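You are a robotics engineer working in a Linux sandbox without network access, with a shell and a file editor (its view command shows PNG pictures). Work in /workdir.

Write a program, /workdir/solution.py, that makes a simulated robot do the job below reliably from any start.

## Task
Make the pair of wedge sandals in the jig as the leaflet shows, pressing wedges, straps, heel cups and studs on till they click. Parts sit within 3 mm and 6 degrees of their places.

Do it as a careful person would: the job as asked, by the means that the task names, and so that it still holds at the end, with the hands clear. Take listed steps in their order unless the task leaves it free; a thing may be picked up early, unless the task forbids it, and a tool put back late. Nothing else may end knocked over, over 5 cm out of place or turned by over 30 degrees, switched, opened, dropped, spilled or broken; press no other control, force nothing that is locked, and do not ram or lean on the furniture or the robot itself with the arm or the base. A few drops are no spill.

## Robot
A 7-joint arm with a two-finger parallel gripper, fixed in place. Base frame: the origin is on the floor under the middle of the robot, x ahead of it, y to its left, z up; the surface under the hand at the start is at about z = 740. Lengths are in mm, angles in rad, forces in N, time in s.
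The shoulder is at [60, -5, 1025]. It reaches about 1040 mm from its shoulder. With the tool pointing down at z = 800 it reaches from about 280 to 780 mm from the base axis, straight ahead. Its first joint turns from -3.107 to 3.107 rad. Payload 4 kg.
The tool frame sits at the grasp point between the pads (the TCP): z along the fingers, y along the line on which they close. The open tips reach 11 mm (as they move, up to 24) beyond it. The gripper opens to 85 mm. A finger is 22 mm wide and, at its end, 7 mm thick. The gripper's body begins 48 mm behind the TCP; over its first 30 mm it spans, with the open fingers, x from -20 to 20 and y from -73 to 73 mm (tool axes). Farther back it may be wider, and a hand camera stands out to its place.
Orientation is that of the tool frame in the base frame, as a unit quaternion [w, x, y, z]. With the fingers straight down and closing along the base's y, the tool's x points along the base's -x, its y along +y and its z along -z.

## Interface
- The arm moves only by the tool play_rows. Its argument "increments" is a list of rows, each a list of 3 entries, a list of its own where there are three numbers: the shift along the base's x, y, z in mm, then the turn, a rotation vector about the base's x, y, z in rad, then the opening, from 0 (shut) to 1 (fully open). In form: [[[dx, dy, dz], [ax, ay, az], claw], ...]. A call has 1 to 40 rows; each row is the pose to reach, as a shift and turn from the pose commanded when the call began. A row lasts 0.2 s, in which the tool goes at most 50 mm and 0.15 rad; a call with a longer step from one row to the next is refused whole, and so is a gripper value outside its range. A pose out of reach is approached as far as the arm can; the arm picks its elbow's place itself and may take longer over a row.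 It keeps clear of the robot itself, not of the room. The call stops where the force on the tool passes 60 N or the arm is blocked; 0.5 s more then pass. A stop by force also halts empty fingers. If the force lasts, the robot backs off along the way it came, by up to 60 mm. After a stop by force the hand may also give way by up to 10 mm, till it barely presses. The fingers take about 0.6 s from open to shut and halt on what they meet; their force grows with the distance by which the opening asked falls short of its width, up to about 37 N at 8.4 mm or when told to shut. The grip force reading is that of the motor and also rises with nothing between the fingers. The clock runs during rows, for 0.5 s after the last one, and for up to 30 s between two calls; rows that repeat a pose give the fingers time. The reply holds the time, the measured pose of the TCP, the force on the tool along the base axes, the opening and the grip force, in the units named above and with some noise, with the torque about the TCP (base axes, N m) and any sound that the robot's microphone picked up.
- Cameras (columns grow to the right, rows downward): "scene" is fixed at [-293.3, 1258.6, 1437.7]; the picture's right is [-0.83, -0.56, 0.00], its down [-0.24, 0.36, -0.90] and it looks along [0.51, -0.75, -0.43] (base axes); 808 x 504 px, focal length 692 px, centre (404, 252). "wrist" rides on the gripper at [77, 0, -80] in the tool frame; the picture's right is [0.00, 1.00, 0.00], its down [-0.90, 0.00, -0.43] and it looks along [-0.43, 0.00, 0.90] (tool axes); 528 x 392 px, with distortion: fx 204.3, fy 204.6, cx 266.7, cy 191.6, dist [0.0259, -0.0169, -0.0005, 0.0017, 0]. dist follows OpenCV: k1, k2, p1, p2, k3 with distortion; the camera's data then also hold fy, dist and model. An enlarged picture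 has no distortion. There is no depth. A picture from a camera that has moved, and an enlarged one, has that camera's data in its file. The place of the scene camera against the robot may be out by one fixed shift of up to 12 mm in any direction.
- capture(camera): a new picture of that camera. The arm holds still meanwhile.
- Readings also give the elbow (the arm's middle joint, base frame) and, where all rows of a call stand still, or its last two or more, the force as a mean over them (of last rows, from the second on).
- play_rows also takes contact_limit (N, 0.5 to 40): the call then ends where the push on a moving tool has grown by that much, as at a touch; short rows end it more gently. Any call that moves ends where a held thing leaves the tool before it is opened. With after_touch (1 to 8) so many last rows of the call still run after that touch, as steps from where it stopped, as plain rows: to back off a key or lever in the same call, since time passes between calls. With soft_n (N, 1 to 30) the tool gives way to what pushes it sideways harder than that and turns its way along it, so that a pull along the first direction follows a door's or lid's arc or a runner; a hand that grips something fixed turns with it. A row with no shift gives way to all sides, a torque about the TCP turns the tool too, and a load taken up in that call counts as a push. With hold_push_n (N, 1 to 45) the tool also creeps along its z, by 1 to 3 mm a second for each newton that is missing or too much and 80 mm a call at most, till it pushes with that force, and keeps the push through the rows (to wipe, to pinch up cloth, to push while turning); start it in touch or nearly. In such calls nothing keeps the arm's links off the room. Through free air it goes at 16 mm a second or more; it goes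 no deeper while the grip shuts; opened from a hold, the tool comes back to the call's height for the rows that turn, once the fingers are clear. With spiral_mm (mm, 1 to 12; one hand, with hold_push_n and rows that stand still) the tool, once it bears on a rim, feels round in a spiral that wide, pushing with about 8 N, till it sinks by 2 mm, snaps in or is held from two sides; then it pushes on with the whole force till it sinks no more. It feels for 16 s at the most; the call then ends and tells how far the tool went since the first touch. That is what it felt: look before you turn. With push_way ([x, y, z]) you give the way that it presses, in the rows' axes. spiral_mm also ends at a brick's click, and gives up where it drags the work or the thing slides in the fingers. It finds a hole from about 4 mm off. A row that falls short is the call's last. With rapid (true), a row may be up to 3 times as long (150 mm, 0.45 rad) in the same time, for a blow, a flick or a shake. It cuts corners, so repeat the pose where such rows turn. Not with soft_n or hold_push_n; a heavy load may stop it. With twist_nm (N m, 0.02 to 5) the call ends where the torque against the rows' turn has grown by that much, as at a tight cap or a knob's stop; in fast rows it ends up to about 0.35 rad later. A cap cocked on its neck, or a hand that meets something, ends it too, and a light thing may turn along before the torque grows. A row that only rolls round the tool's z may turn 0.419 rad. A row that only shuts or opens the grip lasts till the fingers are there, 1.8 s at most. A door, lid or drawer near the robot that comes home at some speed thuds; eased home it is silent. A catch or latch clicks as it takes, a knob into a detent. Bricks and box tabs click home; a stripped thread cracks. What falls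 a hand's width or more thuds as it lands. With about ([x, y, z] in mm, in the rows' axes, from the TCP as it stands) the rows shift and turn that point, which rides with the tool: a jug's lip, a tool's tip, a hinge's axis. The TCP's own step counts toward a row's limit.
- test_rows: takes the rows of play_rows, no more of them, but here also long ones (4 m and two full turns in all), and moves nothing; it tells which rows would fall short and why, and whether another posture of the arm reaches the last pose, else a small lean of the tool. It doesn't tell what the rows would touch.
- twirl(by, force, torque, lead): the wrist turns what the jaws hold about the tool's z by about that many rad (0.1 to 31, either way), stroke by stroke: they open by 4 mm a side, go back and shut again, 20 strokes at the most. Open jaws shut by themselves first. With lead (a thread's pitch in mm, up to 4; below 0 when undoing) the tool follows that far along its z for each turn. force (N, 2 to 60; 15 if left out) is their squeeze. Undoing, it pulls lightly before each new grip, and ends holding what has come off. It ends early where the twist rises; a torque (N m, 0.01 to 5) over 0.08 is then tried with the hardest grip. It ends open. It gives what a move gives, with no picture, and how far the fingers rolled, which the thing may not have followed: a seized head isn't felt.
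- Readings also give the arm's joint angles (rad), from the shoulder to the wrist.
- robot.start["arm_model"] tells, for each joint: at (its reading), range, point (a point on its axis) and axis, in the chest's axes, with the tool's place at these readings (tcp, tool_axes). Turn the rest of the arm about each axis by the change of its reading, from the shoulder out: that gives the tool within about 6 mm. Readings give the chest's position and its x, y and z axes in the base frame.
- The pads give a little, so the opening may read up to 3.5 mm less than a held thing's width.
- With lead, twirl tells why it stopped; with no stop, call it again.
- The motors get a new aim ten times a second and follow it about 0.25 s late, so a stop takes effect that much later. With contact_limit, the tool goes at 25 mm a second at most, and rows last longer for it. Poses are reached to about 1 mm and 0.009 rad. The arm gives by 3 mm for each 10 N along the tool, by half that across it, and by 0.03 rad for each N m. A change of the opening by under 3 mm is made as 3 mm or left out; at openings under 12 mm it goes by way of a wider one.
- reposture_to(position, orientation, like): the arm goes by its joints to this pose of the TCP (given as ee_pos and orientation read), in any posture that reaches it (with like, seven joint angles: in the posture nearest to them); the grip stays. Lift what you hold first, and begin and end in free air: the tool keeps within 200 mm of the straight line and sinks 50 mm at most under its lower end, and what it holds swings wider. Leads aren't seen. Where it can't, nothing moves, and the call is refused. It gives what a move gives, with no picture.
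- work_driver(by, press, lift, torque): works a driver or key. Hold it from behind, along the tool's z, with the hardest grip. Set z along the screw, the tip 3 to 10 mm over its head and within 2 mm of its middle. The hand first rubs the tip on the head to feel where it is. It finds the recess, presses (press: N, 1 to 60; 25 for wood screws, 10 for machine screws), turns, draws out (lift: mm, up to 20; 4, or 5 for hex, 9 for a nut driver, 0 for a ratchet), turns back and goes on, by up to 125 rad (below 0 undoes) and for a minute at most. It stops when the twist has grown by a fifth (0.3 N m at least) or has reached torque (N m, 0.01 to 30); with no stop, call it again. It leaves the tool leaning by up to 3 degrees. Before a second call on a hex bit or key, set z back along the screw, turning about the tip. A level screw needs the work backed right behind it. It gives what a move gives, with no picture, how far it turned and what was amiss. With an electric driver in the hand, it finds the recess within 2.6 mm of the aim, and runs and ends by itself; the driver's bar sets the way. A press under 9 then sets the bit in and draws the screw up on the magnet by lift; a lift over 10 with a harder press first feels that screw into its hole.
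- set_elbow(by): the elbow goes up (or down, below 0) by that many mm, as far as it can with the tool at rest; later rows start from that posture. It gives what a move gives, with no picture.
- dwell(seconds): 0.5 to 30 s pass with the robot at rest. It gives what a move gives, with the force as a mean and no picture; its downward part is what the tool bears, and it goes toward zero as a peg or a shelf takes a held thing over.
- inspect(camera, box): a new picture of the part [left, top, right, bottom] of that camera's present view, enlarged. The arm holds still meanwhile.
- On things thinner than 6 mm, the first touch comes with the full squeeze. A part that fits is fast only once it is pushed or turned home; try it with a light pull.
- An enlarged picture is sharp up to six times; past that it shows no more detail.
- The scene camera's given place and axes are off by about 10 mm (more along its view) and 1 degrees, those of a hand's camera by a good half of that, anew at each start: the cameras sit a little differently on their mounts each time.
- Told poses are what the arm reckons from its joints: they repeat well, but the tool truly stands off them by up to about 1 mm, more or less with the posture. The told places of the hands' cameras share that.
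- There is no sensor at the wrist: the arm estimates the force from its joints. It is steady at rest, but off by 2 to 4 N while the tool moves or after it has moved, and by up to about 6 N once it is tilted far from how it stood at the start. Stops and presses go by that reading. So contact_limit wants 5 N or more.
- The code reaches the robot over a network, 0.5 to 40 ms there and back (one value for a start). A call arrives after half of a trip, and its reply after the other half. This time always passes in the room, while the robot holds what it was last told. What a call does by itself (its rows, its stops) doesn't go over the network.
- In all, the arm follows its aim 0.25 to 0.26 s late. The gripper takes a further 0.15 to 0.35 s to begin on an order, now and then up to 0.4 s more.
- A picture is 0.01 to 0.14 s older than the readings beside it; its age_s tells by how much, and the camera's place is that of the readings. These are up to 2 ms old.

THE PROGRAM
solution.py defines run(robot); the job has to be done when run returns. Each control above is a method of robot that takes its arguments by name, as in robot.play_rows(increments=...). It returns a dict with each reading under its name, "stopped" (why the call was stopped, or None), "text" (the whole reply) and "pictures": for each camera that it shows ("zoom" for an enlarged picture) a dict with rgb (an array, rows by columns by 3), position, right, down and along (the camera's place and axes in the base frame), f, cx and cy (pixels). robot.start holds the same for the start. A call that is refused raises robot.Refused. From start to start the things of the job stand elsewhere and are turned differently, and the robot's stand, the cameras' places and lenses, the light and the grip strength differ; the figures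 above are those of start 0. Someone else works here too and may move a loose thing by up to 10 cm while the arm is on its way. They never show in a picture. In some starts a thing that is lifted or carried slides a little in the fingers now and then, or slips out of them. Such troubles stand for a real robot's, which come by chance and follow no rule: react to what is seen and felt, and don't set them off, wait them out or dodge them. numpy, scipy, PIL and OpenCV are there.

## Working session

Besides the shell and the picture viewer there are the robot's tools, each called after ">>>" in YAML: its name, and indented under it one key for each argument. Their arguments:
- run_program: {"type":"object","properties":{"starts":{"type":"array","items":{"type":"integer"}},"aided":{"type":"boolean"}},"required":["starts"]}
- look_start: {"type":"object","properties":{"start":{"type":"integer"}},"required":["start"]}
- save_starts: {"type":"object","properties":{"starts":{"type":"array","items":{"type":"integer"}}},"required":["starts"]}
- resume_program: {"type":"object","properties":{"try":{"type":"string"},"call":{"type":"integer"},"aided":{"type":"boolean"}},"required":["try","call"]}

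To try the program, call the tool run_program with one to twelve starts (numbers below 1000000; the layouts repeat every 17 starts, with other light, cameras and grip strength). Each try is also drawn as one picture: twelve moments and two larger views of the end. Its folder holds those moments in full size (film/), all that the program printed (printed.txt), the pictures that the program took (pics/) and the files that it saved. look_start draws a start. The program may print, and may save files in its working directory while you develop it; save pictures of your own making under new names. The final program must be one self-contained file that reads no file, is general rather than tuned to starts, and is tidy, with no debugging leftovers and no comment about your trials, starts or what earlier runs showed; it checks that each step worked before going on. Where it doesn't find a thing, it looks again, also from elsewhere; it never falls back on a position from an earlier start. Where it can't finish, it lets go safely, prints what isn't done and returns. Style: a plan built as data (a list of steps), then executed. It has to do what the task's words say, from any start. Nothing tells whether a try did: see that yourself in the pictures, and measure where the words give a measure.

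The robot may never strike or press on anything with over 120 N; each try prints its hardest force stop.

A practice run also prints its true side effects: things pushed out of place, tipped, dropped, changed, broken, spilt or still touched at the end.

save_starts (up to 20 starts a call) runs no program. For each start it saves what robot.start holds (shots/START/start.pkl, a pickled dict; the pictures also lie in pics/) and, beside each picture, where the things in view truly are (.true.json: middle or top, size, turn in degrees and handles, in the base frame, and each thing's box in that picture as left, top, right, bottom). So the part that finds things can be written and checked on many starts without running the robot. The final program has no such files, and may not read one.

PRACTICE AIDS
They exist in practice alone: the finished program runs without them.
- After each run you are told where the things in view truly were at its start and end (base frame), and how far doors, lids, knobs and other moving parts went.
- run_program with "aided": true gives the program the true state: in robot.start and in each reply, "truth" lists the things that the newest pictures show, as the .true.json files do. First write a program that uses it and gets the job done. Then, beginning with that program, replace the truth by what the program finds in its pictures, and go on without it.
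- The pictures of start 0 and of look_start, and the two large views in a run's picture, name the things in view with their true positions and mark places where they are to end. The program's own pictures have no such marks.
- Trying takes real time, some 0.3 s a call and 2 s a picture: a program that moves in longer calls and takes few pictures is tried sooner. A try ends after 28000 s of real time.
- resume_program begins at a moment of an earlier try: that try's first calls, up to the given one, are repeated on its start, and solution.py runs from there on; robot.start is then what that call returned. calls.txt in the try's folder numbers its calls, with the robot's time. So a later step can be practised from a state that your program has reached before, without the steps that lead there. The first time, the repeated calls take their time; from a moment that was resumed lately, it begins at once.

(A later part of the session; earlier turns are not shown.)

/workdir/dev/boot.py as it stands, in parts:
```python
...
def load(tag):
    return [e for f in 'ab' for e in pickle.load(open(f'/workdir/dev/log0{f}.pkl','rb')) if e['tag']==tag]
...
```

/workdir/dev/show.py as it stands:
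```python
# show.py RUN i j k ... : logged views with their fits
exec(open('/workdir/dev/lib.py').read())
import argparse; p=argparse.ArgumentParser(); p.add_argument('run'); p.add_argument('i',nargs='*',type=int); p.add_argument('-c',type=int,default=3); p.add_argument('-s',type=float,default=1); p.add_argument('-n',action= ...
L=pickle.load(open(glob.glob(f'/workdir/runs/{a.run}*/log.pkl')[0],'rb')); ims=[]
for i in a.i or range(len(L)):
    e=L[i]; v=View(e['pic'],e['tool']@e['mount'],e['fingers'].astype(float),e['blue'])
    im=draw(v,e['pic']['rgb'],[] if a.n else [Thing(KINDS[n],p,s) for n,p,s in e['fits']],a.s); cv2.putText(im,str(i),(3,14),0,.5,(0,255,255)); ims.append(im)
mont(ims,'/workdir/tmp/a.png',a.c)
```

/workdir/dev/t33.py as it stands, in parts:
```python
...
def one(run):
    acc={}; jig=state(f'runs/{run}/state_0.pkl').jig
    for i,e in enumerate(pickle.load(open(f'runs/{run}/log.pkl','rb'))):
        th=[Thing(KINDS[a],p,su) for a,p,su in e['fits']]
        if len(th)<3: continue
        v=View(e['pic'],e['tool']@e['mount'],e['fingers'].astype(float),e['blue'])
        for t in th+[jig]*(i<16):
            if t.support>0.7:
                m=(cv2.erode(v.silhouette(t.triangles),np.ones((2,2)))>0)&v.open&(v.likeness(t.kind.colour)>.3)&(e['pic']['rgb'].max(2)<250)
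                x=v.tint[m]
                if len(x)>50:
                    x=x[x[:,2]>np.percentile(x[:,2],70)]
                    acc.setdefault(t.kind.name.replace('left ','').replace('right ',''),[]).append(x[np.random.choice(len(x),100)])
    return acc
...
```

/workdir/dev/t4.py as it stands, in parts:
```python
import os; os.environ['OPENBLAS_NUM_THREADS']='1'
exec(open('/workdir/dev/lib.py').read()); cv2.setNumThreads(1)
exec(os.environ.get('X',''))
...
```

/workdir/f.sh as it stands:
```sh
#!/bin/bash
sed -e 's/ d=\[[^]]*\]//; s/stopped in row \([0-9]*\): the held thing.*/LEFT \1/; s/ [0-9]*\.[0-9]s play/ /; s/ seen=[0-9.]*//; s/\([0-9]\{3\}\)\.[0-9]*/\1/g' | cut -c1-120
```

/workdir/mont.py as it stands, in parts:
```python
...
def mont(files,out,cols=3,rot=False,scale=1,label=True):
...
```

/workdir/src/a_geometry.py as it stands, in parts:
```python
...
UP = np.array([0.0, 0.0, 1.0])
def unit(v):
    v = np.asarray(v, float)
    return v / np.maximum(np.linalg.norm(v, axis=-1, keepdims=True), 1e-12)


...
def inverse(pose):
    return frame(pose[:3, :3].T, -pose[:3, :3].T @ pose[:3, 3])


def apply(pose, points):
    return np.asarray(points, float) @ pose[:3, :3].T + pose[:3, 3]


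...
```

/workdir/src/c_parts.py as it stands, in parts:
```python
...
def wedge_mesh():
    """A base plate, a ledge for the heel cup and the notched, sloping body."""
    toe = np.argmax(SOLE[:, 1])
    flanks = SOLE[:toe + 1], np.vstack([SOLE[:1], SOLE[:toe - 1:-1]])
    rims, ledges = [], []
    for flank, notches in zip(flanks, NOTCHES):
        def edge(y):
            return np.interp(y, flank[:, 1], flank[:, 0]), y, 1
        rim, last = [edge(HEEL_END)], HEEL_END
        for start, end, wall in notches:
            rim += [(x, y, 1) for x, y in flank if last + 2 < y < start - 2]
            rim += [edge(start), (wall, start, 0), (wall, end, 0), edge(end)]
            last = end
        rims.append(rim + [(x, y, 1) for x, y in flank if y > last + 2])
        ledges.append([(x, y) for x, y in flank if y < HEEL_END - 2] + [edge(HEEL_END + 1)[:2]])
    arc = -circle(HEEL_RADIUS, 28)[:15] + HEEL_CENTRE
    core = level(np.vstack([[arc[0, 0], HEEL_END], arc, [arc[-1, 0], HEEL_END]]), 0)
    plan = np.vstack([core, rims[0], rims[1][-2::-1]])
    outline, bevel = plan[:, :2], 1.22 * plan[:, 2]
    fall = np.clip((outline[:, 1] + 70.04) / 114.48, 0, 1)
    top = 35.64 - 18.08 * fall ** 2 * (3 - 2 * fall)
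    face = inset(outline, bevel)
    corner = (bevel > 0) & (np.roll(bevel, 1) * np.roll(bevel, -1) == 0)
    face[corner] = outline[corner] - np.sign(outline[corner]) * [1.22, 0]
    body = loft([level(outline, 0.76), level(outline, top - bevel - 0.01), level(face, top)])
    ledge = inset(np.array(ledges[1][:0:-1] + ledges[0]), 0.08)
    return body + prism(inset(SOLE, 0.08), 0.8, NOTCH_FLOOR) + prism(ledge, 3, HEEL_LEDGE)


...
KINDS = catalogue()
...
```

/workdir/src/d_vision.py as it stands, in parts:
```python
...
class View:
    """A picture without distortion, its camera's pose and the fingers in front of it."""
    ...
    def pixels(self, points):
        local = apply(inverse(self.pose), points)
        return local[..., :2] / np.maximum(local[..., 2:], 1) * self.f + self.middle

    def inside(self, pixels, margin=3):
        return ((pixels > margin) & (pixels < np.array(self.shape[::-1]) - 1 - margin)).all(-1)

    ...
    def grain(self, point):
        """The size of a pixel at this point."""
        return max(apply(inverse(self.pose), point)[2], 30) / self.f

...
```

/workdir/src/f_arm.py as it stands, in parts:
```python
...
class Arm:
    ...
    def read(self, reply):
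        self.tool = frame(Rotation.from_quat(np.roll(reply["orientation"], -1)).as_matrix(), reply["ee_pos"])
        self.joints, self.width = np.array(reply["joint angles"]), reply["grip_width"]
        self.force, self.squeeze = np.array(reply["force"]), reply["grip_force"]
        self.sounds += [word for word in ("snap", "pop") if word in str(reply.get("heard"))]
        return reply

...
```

```bash
cd /workdir && python3 dev/show.py 037_start18 122 128 129 130 132 133 -c 3 -s 0.95 -n; for r in runs/03[3-7]_*; do awk '/^STEP 1[23]/{p=1} /^STEP 14/{p=0} p' $r/trace.txt | grep -B3 "snap" | grep "contact_limit\|snap" | sed -e 's/.*p=\[[^,]*,[^,]*, \([0-9.]*\)\].*/\1/' | tr '\n' ' '; awk '/^STEP 1[23]/{p=1} /^STEP 14/{p=0} p' $r/trace.txt | grep SEEN | sed -e 's/.*SEEN//; s/mis.*//' | awk '{gsub(/[][]/," "); printf " | z%s rx%s", $3, $4}'; echo " $(basename $r)"; done | grep z | cut -c1-200
```

```text
856.8 858.2 856.6  | z1.18 rx-0.59 | z0.13 rx-0.69 | z0.9 rx-0.6 | z-0.17 rx-0.33 033_start2
857.7 856.1 857.9 856.2  | z0.93 rx-0.82 | z0.3 rx-1.65 | z1.08 rx-0.43 | z0.47 rx-1.14 033_start5
857.6 855.8 857.8 856.1  | z0.8 rx-0.78 | z-0.33 rx-0.83 | z0.89 rx-0.7 | z0.02 rx-1.18 033_start6
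858.5 856.9 858.4 856.7  | z0.95 rx-0.16 | z0.12 rx-0.84 | z1.13 rx-0.52 | z0.16 rx-1.3 033_start7
858.5 856.7 858.5 856.8  | z0.72 rx-0.43 | z0.31 rx-1.26 | z0.73 rx-0.66 | z0.35 rx-1.45 034_start14
858.8 856.7 858.3 856.9  | z0.86 rx-0.54 | z-0.01 rx-1.53 | z0.83 rx-0.23 | z-0.02 rx-1.32 034_start15
858.2 856.5 858.2 856.5  | z1.42 rx-0.98 | z0.55 rx-1.33 | z1.01 rx-0.18 | z0.12 rx-0.3 034_start16
856.3 858.6 856.6  | z-0.26 rx-0.45 | z0.07 rx-0.02 | z1. rx-0.36 | z0.22 rx-0.61 034_start8
858.3 856.8 858.5 856.6  | z0.67 rx-0.21 | z-0.41 rx0.43 | z0.66 rx-0.79 | z0.12 rx-1.32 034_start9
858.2 856.4 858.2 856.6  | z0.73 rx-0.28 | z0.11 rx-0.81 | z0.99 rx-0.35 | z-0.08 rx-0.98 035_start12
858.8 857.0 858.5 856.8  | z1.18 rx-0.28 | z0.41 rx-1.07 | z1.01 rx0.31 | z0.26 rx-0.97 035_start13
858.9 857.1 859.0 857.1  | z1.41 rx-0.32 | z0.43 rx-0.34 | z1.28 rx-0.68 | z0.5 rx-1.07 036_start11
858.4 856.6 858.2 856.9  | z1.17 rx-0.21 | z0.18 rx-1.05 | z1.22 rx0.08 | z0.31 rx-0.37 036_start22
858.2 856.8 858.4 856.7  | z0.87 rx-0.61 | z-0. rx-1.21 | z1.08 rx-0.28 | z0.12 rx-0.98 036_start30
858.4 856.7 831.2 829.7  | z0.79 rx-0.28 | z0.06 rx-0.28 | z-0.29 rx-0.92 037_start10
858.6 856.7 858.6 856.8  | z1.44 rx-0.55 | z-0.28 rx-0.74 | z1.01 rx-0.12 | z0.22 rx-0.78 037_start17
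858.3 856.5  | z1.24 rx-0.89 | z0.33 rx-1.12 | z-0.17 rx-0.86 | z0.42 rx-1.32 | z0.29 rx-1.43 | z0.62 rx1.08 | z0.66 rx1.29 | z0.06 rx-1.4 | z0.09 rx-1.14 | z0.62 rx1.22 | z0.65 rx1.44 | z0.58 rx-1.35
858.4 856.7 858.5 856.9  | z1.16 rx-0.82 | z0.27 rx-1.29 | z1.35 rx-0.61 | z0.31 rx-0.78 037_start19
857.9 856.5 858.0 856.1  | z0.42 rx-0.87 | z-0.39 rx-1.6 | z0.59 rx-1.07 | z-0.12 rx-1.57 037_start23
858.4 856.8 831.2 829.8  | z0.96 rx-0.3 | z0.13 rx-1.25 | z0.14 rx-0.44 037_start24
```

View /workdir/tmp/a.png

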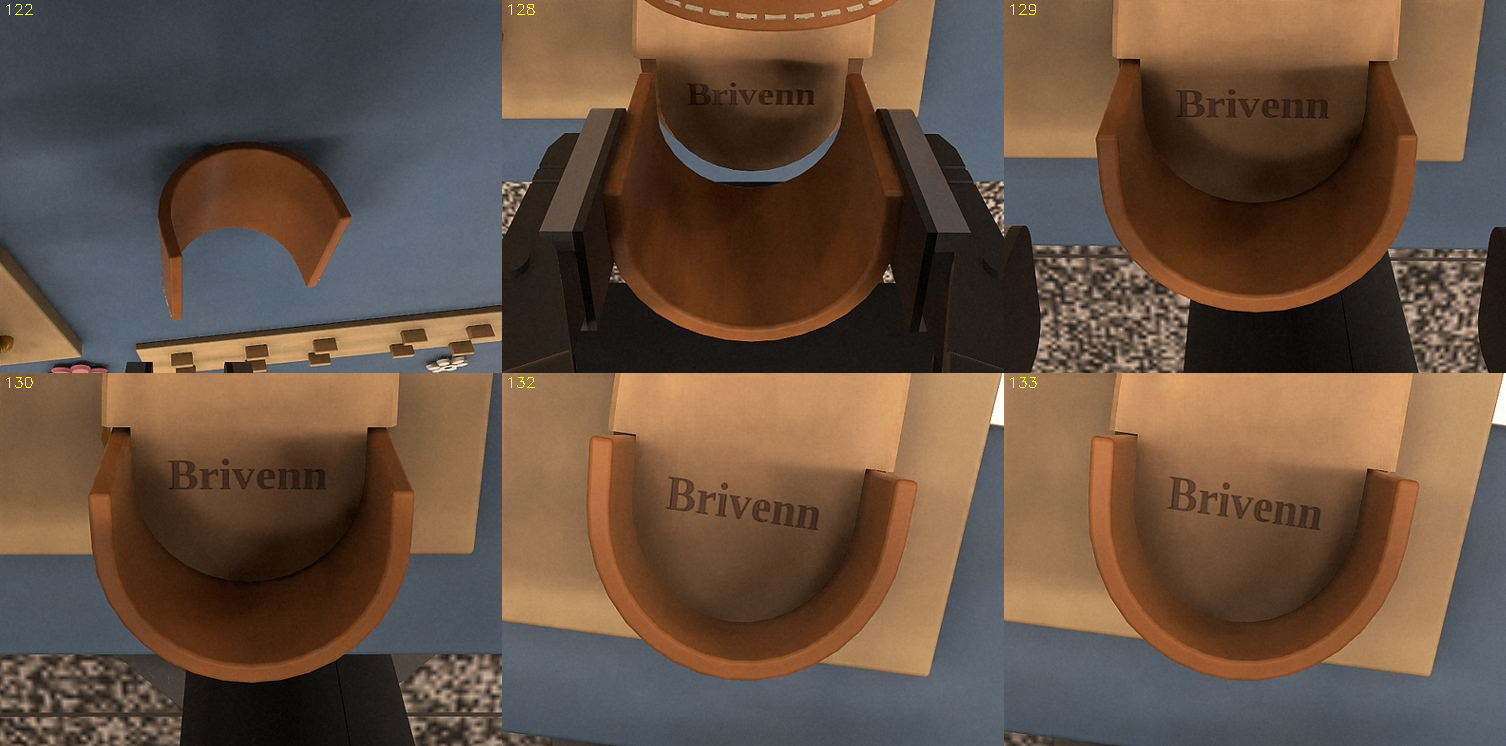

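```bash
cd /workdir; cat > dev/t34.py <<'EOF'
exec(open('/workdir/dev/lib.py').read())
K=KINDS['heel cup']; ims=[]
for run in ('037_start18','037_start24','037_start17','034_start8'):
    L=pickle.load(open(f'runs/{run}/log.pkl','rb')); C=[]
    for i,e in enumerate(L):
        for n,p,s in e['fits']:
            if n==K.name and s>0.7:
                v=View(e['pic'],e['tool']@e['mount'],e['fingers'].astype(float),e['blue'])
                if not v.inside(v.pixels(apply(p,K.corners))).all(): continue
                t=np.linspace(0,np.pi,120); z=np.linspace(44,-2,93); nrm=np.c_[np.cos(t),-np.sin(t),0*t]
                P=nrm[None]*27.8+z[:,None,None]*UP
                eye=apply(inverse(p),v.pose[:3,3]); c=(nrm*unit(eye-P[46])).sum(1)
                im=cv2.remap(e['pic']['rgb'],v.pixels(apply(p,P)).astype(np.float32),None,cv2.INTER_LINEAR)[...,::-1].copy(); im[:,c<0.05]//=4
                im=cv2.resize(im,None,fx=2.4,fy=2.4); cv2.putText(im,f'{run[9:]}:{i} g{v.grain(p[:3,3]):.2f} c{c.max():.2f}',(3,120),0,.5,(0,255,0))
                C.append((c.max()/v.grain(p[:3,3]),im))
    C.sort(key=lambda x:-x[0]); ims+=[c[1] for c in C[:5]]
mont(ims,'tmp/a.png',5)
EOF
python3 dev/t34.py
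```

```text
(no output)
```

View /workdir/tmp/a.png

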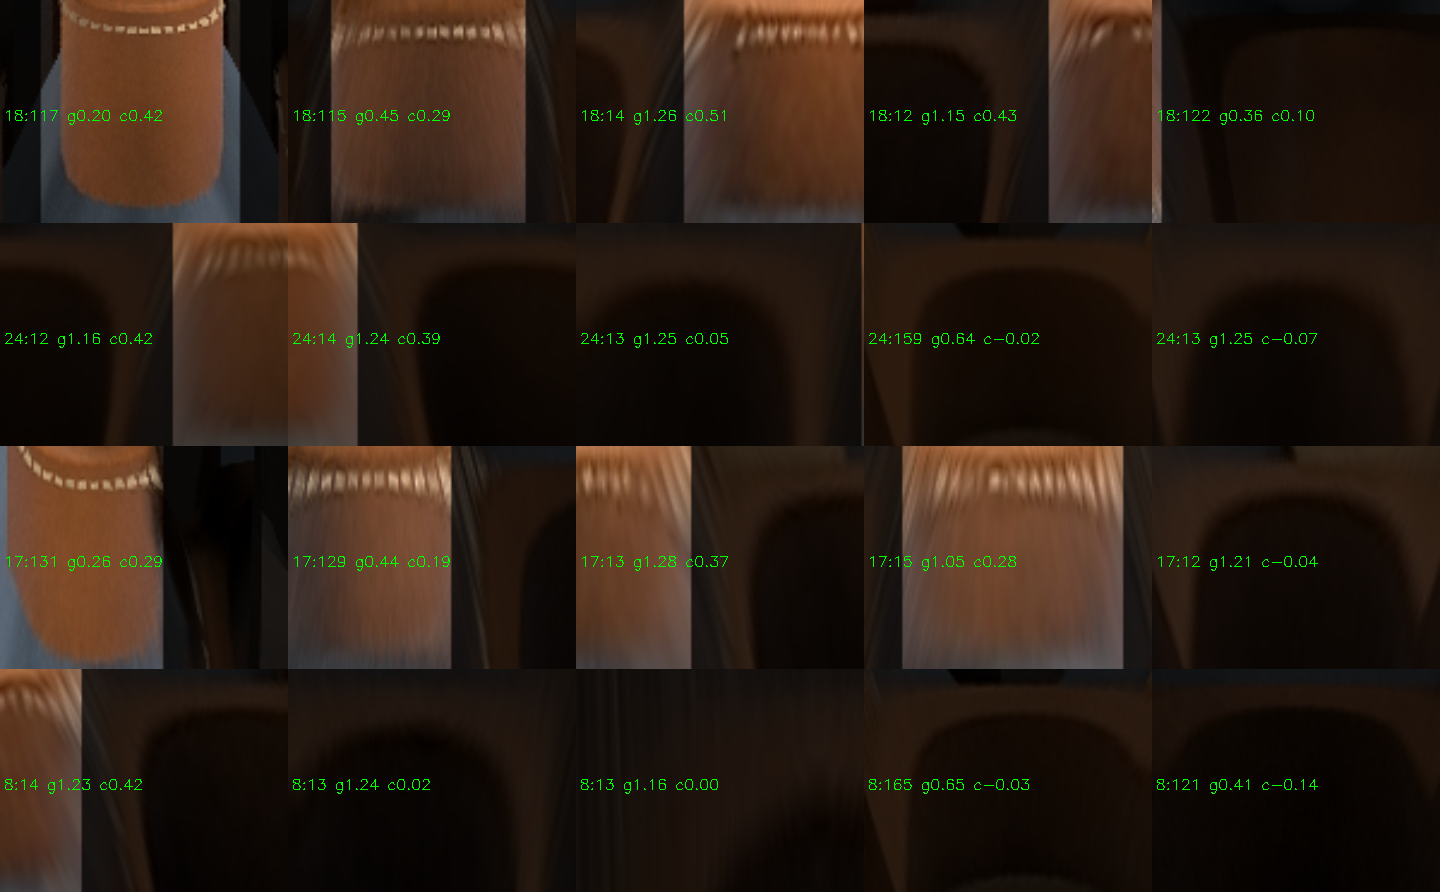

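```bash
cd /workdir && grep -v "^   #.*play\|levelfit\|base \|^   #.*repo" runs/037_start21/trace.txt | awk '/^STEP 10/{p=1} p' | grep -v "^ *[-+~] \(small\|large\|stud\|heel\)" | sed -e 's/^ *#[0-9]* view \([0-9]*\).*/v\1/' | tr '\n' '@' | sed -e 's/\(v[0-9]*\)@/\1 /g' | tr '@' '\n' | ./f.sh | sed 's/  */ /g' | grep -v "HUNT.*\[\]" | head -70
```

```text
STEP 10 left instep strap call=348 t=615 cpu=118
v99 PICK instep strap c=[ 698 -448 749] yaw=150 tilt=88.6 sup=0.86 w=7.5 lean=13 goal=[ 700 -416 769]
v100 v101 load sup=0.74 moved [ 0.83 0.36 -1.09] [-0.9 -0.5 -0.8]
 REST [ 378 -474 750] [ 29.58 110 110 ] price=15.3 goal=[ 400 -407 770]
v102 + instep strap c=[ 397 -444 749] yaw=148 tilt=90.0 sup=0.92
 - instep strap c=[ 399 -442 749] yaw=148 tilt=89.9 sup=0.58
 PICK instep strap c=[ 397 -444 749] yaw=148 tilt=90.0 sup=0.92 w=53.2 lean=45 goal=[ 401 -437 763]
v103 v104 load sup=0.78 moved [-0.21 -0.44 0.46] [ 0. 0.2 -0.1]
 REST [ 398 -440 740 ] [-0. 0. 90.] price=7.6 goal=[ 384 -440 787 ]
v105 PICK instep strap c=[ 397 -440 779] yaw=90.1 tilt=0.2 sup=0.90 w=53.1 lean=0 goal=[ 397 -440 794]
v106 !! left instep strap: LEFT 7
v110 PICK instep strap c=[744 68.1 749] yaw=179 tilt=90.0 sup=0.92 w=53.2 lean=0 goal=[744 66.21 765]
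v111 v112 load sup=0.82 moved [-0.12 0.43 0.37] [ 0.2 0.1 -0.1]
 REST [432 419 750] [ 52.38 -90.73 -90.73] price=15.1 goal=[400 438 767]
v113 PICK instep strap c=[399 439 749] yaw=-120 tilt=90.0 sup=0.92 w=53.1 lean=45 goal=[392 443 763]
v114 v115 load sup=0.76 moved [ 1.81 -0.05 1.35] [ 0.1 -2. 0.4]
 REST [397 439 740 ] [ -0. 0. 180] price=7.5 goal=[397 428 790]
v116 PICK instep strap c=[396 438 779] yaw=179 tilt=0.2 sup=0.91 w=53.1 lean=0 goal=[396 438 794]
v117 !! left instep strap: LEFT 7
v118 + instep strap c=[527 307 750] yaw=-173 tilt=90.0 sup=0.91
v119 PICK instep strap c=[527 307 749] yaw=-173 tilt=90.0 sup=0.88 w=53.2 lean=45 goal=[527 315 763]
v120 v121 load sup=0.82 moved [-0.25 -0.24 -0. ] [ 0.2 0.5 -0.1]
 REST [397 459 740 ] [ -0. 0. 180] price=7.5 goal=[397 445 787]
v122 PICK instep strap c=[397 459 779] yaw=179 tilt=0.2 sup=0.89 w=53.2 lean=0 goal=[397 459 794]
v123 v124 load sup=0.76 moved [-0.26 -0.08 0.53] [0. 0. 0.]
v125 load sup=0.74 moved [-0.03 0. -0.04] [-0. -0.1 -0. ]
 AIMED goal=[423 112 829] off [ 0.63 0.2 28.36] [-0. -0.01 0.22]
v126 SEEN [-0.39 -0.02 1.03] [-0.29 -0.02 -0.1 ] mis=1.1 sup=0.80
v127 SEEN [-0.22 -0.34 -0.67] [-0.2 0.03 -0.22] mis=0.7 sup=0.82
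STEP 11 right instep strap call=474 t=885 cpu=200
v128 HUNT instep strap 37s ['instep strap c=[444 109 832] yaw=89.4 tilt=0.0 sup=0.71']
 + instep strap c=[444 109 832] yaw=89.4 tilt=0.0 sup=0.71
v129 PICK instep strap c=[444 109 832] yaw=89.4 tilt=0.0 sup=0.43 w=20.0 lean=0 goal=[444 109 887]
v130 !! right instep strap: the grip missed
v131 HUNT instep strap 29s ['instep strap c=[452 102 844] yaw=89.7 tilt=3.6 sup=0.62']
 + instep strap c=[452 102 844] yaw=89.7 tilt=3.6 sup=0.62
v132 - instep strap c=[452 102 844] yaw=89.7 tilt=3.6 sup=0.18
v133 HUNT instep strap 28s ['instep strap c=[452 117 844] yaw=89.2 tilt=18.5 sup=0.75']
 + instep strap c=[452 117 844] yaw=89.2 tilt=18.5 sup=0.75
v134 PICK instep strap c=[452 117 844] yaw=89.2 tilt=18.5 sup=0.40 w=20.0 lean=13 goal=[453 101 897]
v135 !! right instep strap: the part has moved
v136 - instep strap c=[452 117 844] yaw=89.2 tilt=18.5 sup=0.26
v137 HUNT instep strap 38s ['instep strap c=[452 113 837] yaw=89.6 tilt=2.8 sup=0.66']
 + instep strap c=[452 113 837] yaw=89.6 tilt=2.8 sup=0.66
v138 - instep strap c=[452 113 837] yaw=89.6 tilt=2.8 sup=0.22
v139 HUNT instep strap 37s ['instep strap c=[453 116 843 ] yaw=86.5 tilt=0.7 sup=0.63']
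 + instep strap c=[453 116 843 ] yaw=86.5 tilt=0.7 sup=0.63
v140 - instep strap c=[453 116 843 ] yaw=86.5 tilt=0.7 sup=0.29
v141 HUNT instep strap 39s ['instep strap c=[489 114 818] yaw=90.1 tilt=6.1 sup=0.64']
 + instep strap c=[489 114 818] yaw=90.1 tilt=6.1 sup=0.64
v142 - instep strap c=[489 114 818] yaw=90.1 tilt=6.1 sup=0.34
v143 HUNT instep strap 39s ['instep strap c=[450 106 802] yaw=-88.4 tilt=14.5 sup=0.70']
 + instep strap c=[450 106 802] yaw=-88.4 tilt=14.5 sup=0.70
v144 !! right instep strap: the instep strap can't be taken
v145 SEEN [0. 0. 0.] [0. 0. 0.] mis=0.0 sup=0.00
v146 ~ 38.1 instep strap c=[452 111 832] yaw=-90.4 tilt=0.0 sup=0.55
v147 - instep strap c=[452 111 832] yaw=-90.4 tilt=0.0 sup=0.25
v148 HUNT instep strap 39s ['instep strap c=[452 116 843] yaw=89.3 tilt=5.0 sup=0.65']
 + instep strap c=[452 116 843] yaw=89.3 tilt=5.0 sup=0.65
v149 - instep strap c=[452 116 843] yaw=89.3 tilt=5.0 sup=0.31
v150 HUNT instep strap 39s ['instep strap c=[452 105 839] yaw=90.3 tilt=2.1 sup=0.64']
 + instep strap c=[452 105 839] yaw=90.3 tilt=2.1 sup=0.64
v151 - instep strap c=[452 105 839] yaw=90.3 tilt=2.1 sup=0.26
v152 HUNT instep strap 39s ['instep strap c=[452 103 839] yaw=90.2 tilt=1.3 sup=0.67']
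 + instep strap c=[452 103 839] yaw=90.2 tilt=1.3 sup=0.67
v153 - instep strap c=[452 103 839] yaw=90.2 tilt=1.3 sup=0.19
v154 HUNT instep strap 39s ['instep strap c=[452 103 840] yaw=90.3 tilt=2.4 sup=0.69']
 + instep strap c=[452 103 840] yaw=90.3 tilt=2.4 sup=0.69
v155 - instep strap c=[452 103 840] yaw=90.3 tilt=2.4 sup=0.18
v156 HUNT instep strap 35s ['instep strap c=[453 103 840] yaw=90.0 tilt=1.7 sup=0.67']
```

```bash
cd /workdir && wc -l src/*.py && ls runs | tail -12
```

```text
   95 src/a_geometry.py
  116 src/b_mesh.py
  325 src/c_parts.py
  289 src/d_vision.py
  286 src/e_scene.py
  230 src/f_arm.py
  190 src/g_planner.py
  435 src/h_job.py
 1966 total
036_start10
036_start11
036_start22
036_start30
037_start10
037_start17
037_start18
037_start19
037_start20
037_start21
037_start23
037_start24
```

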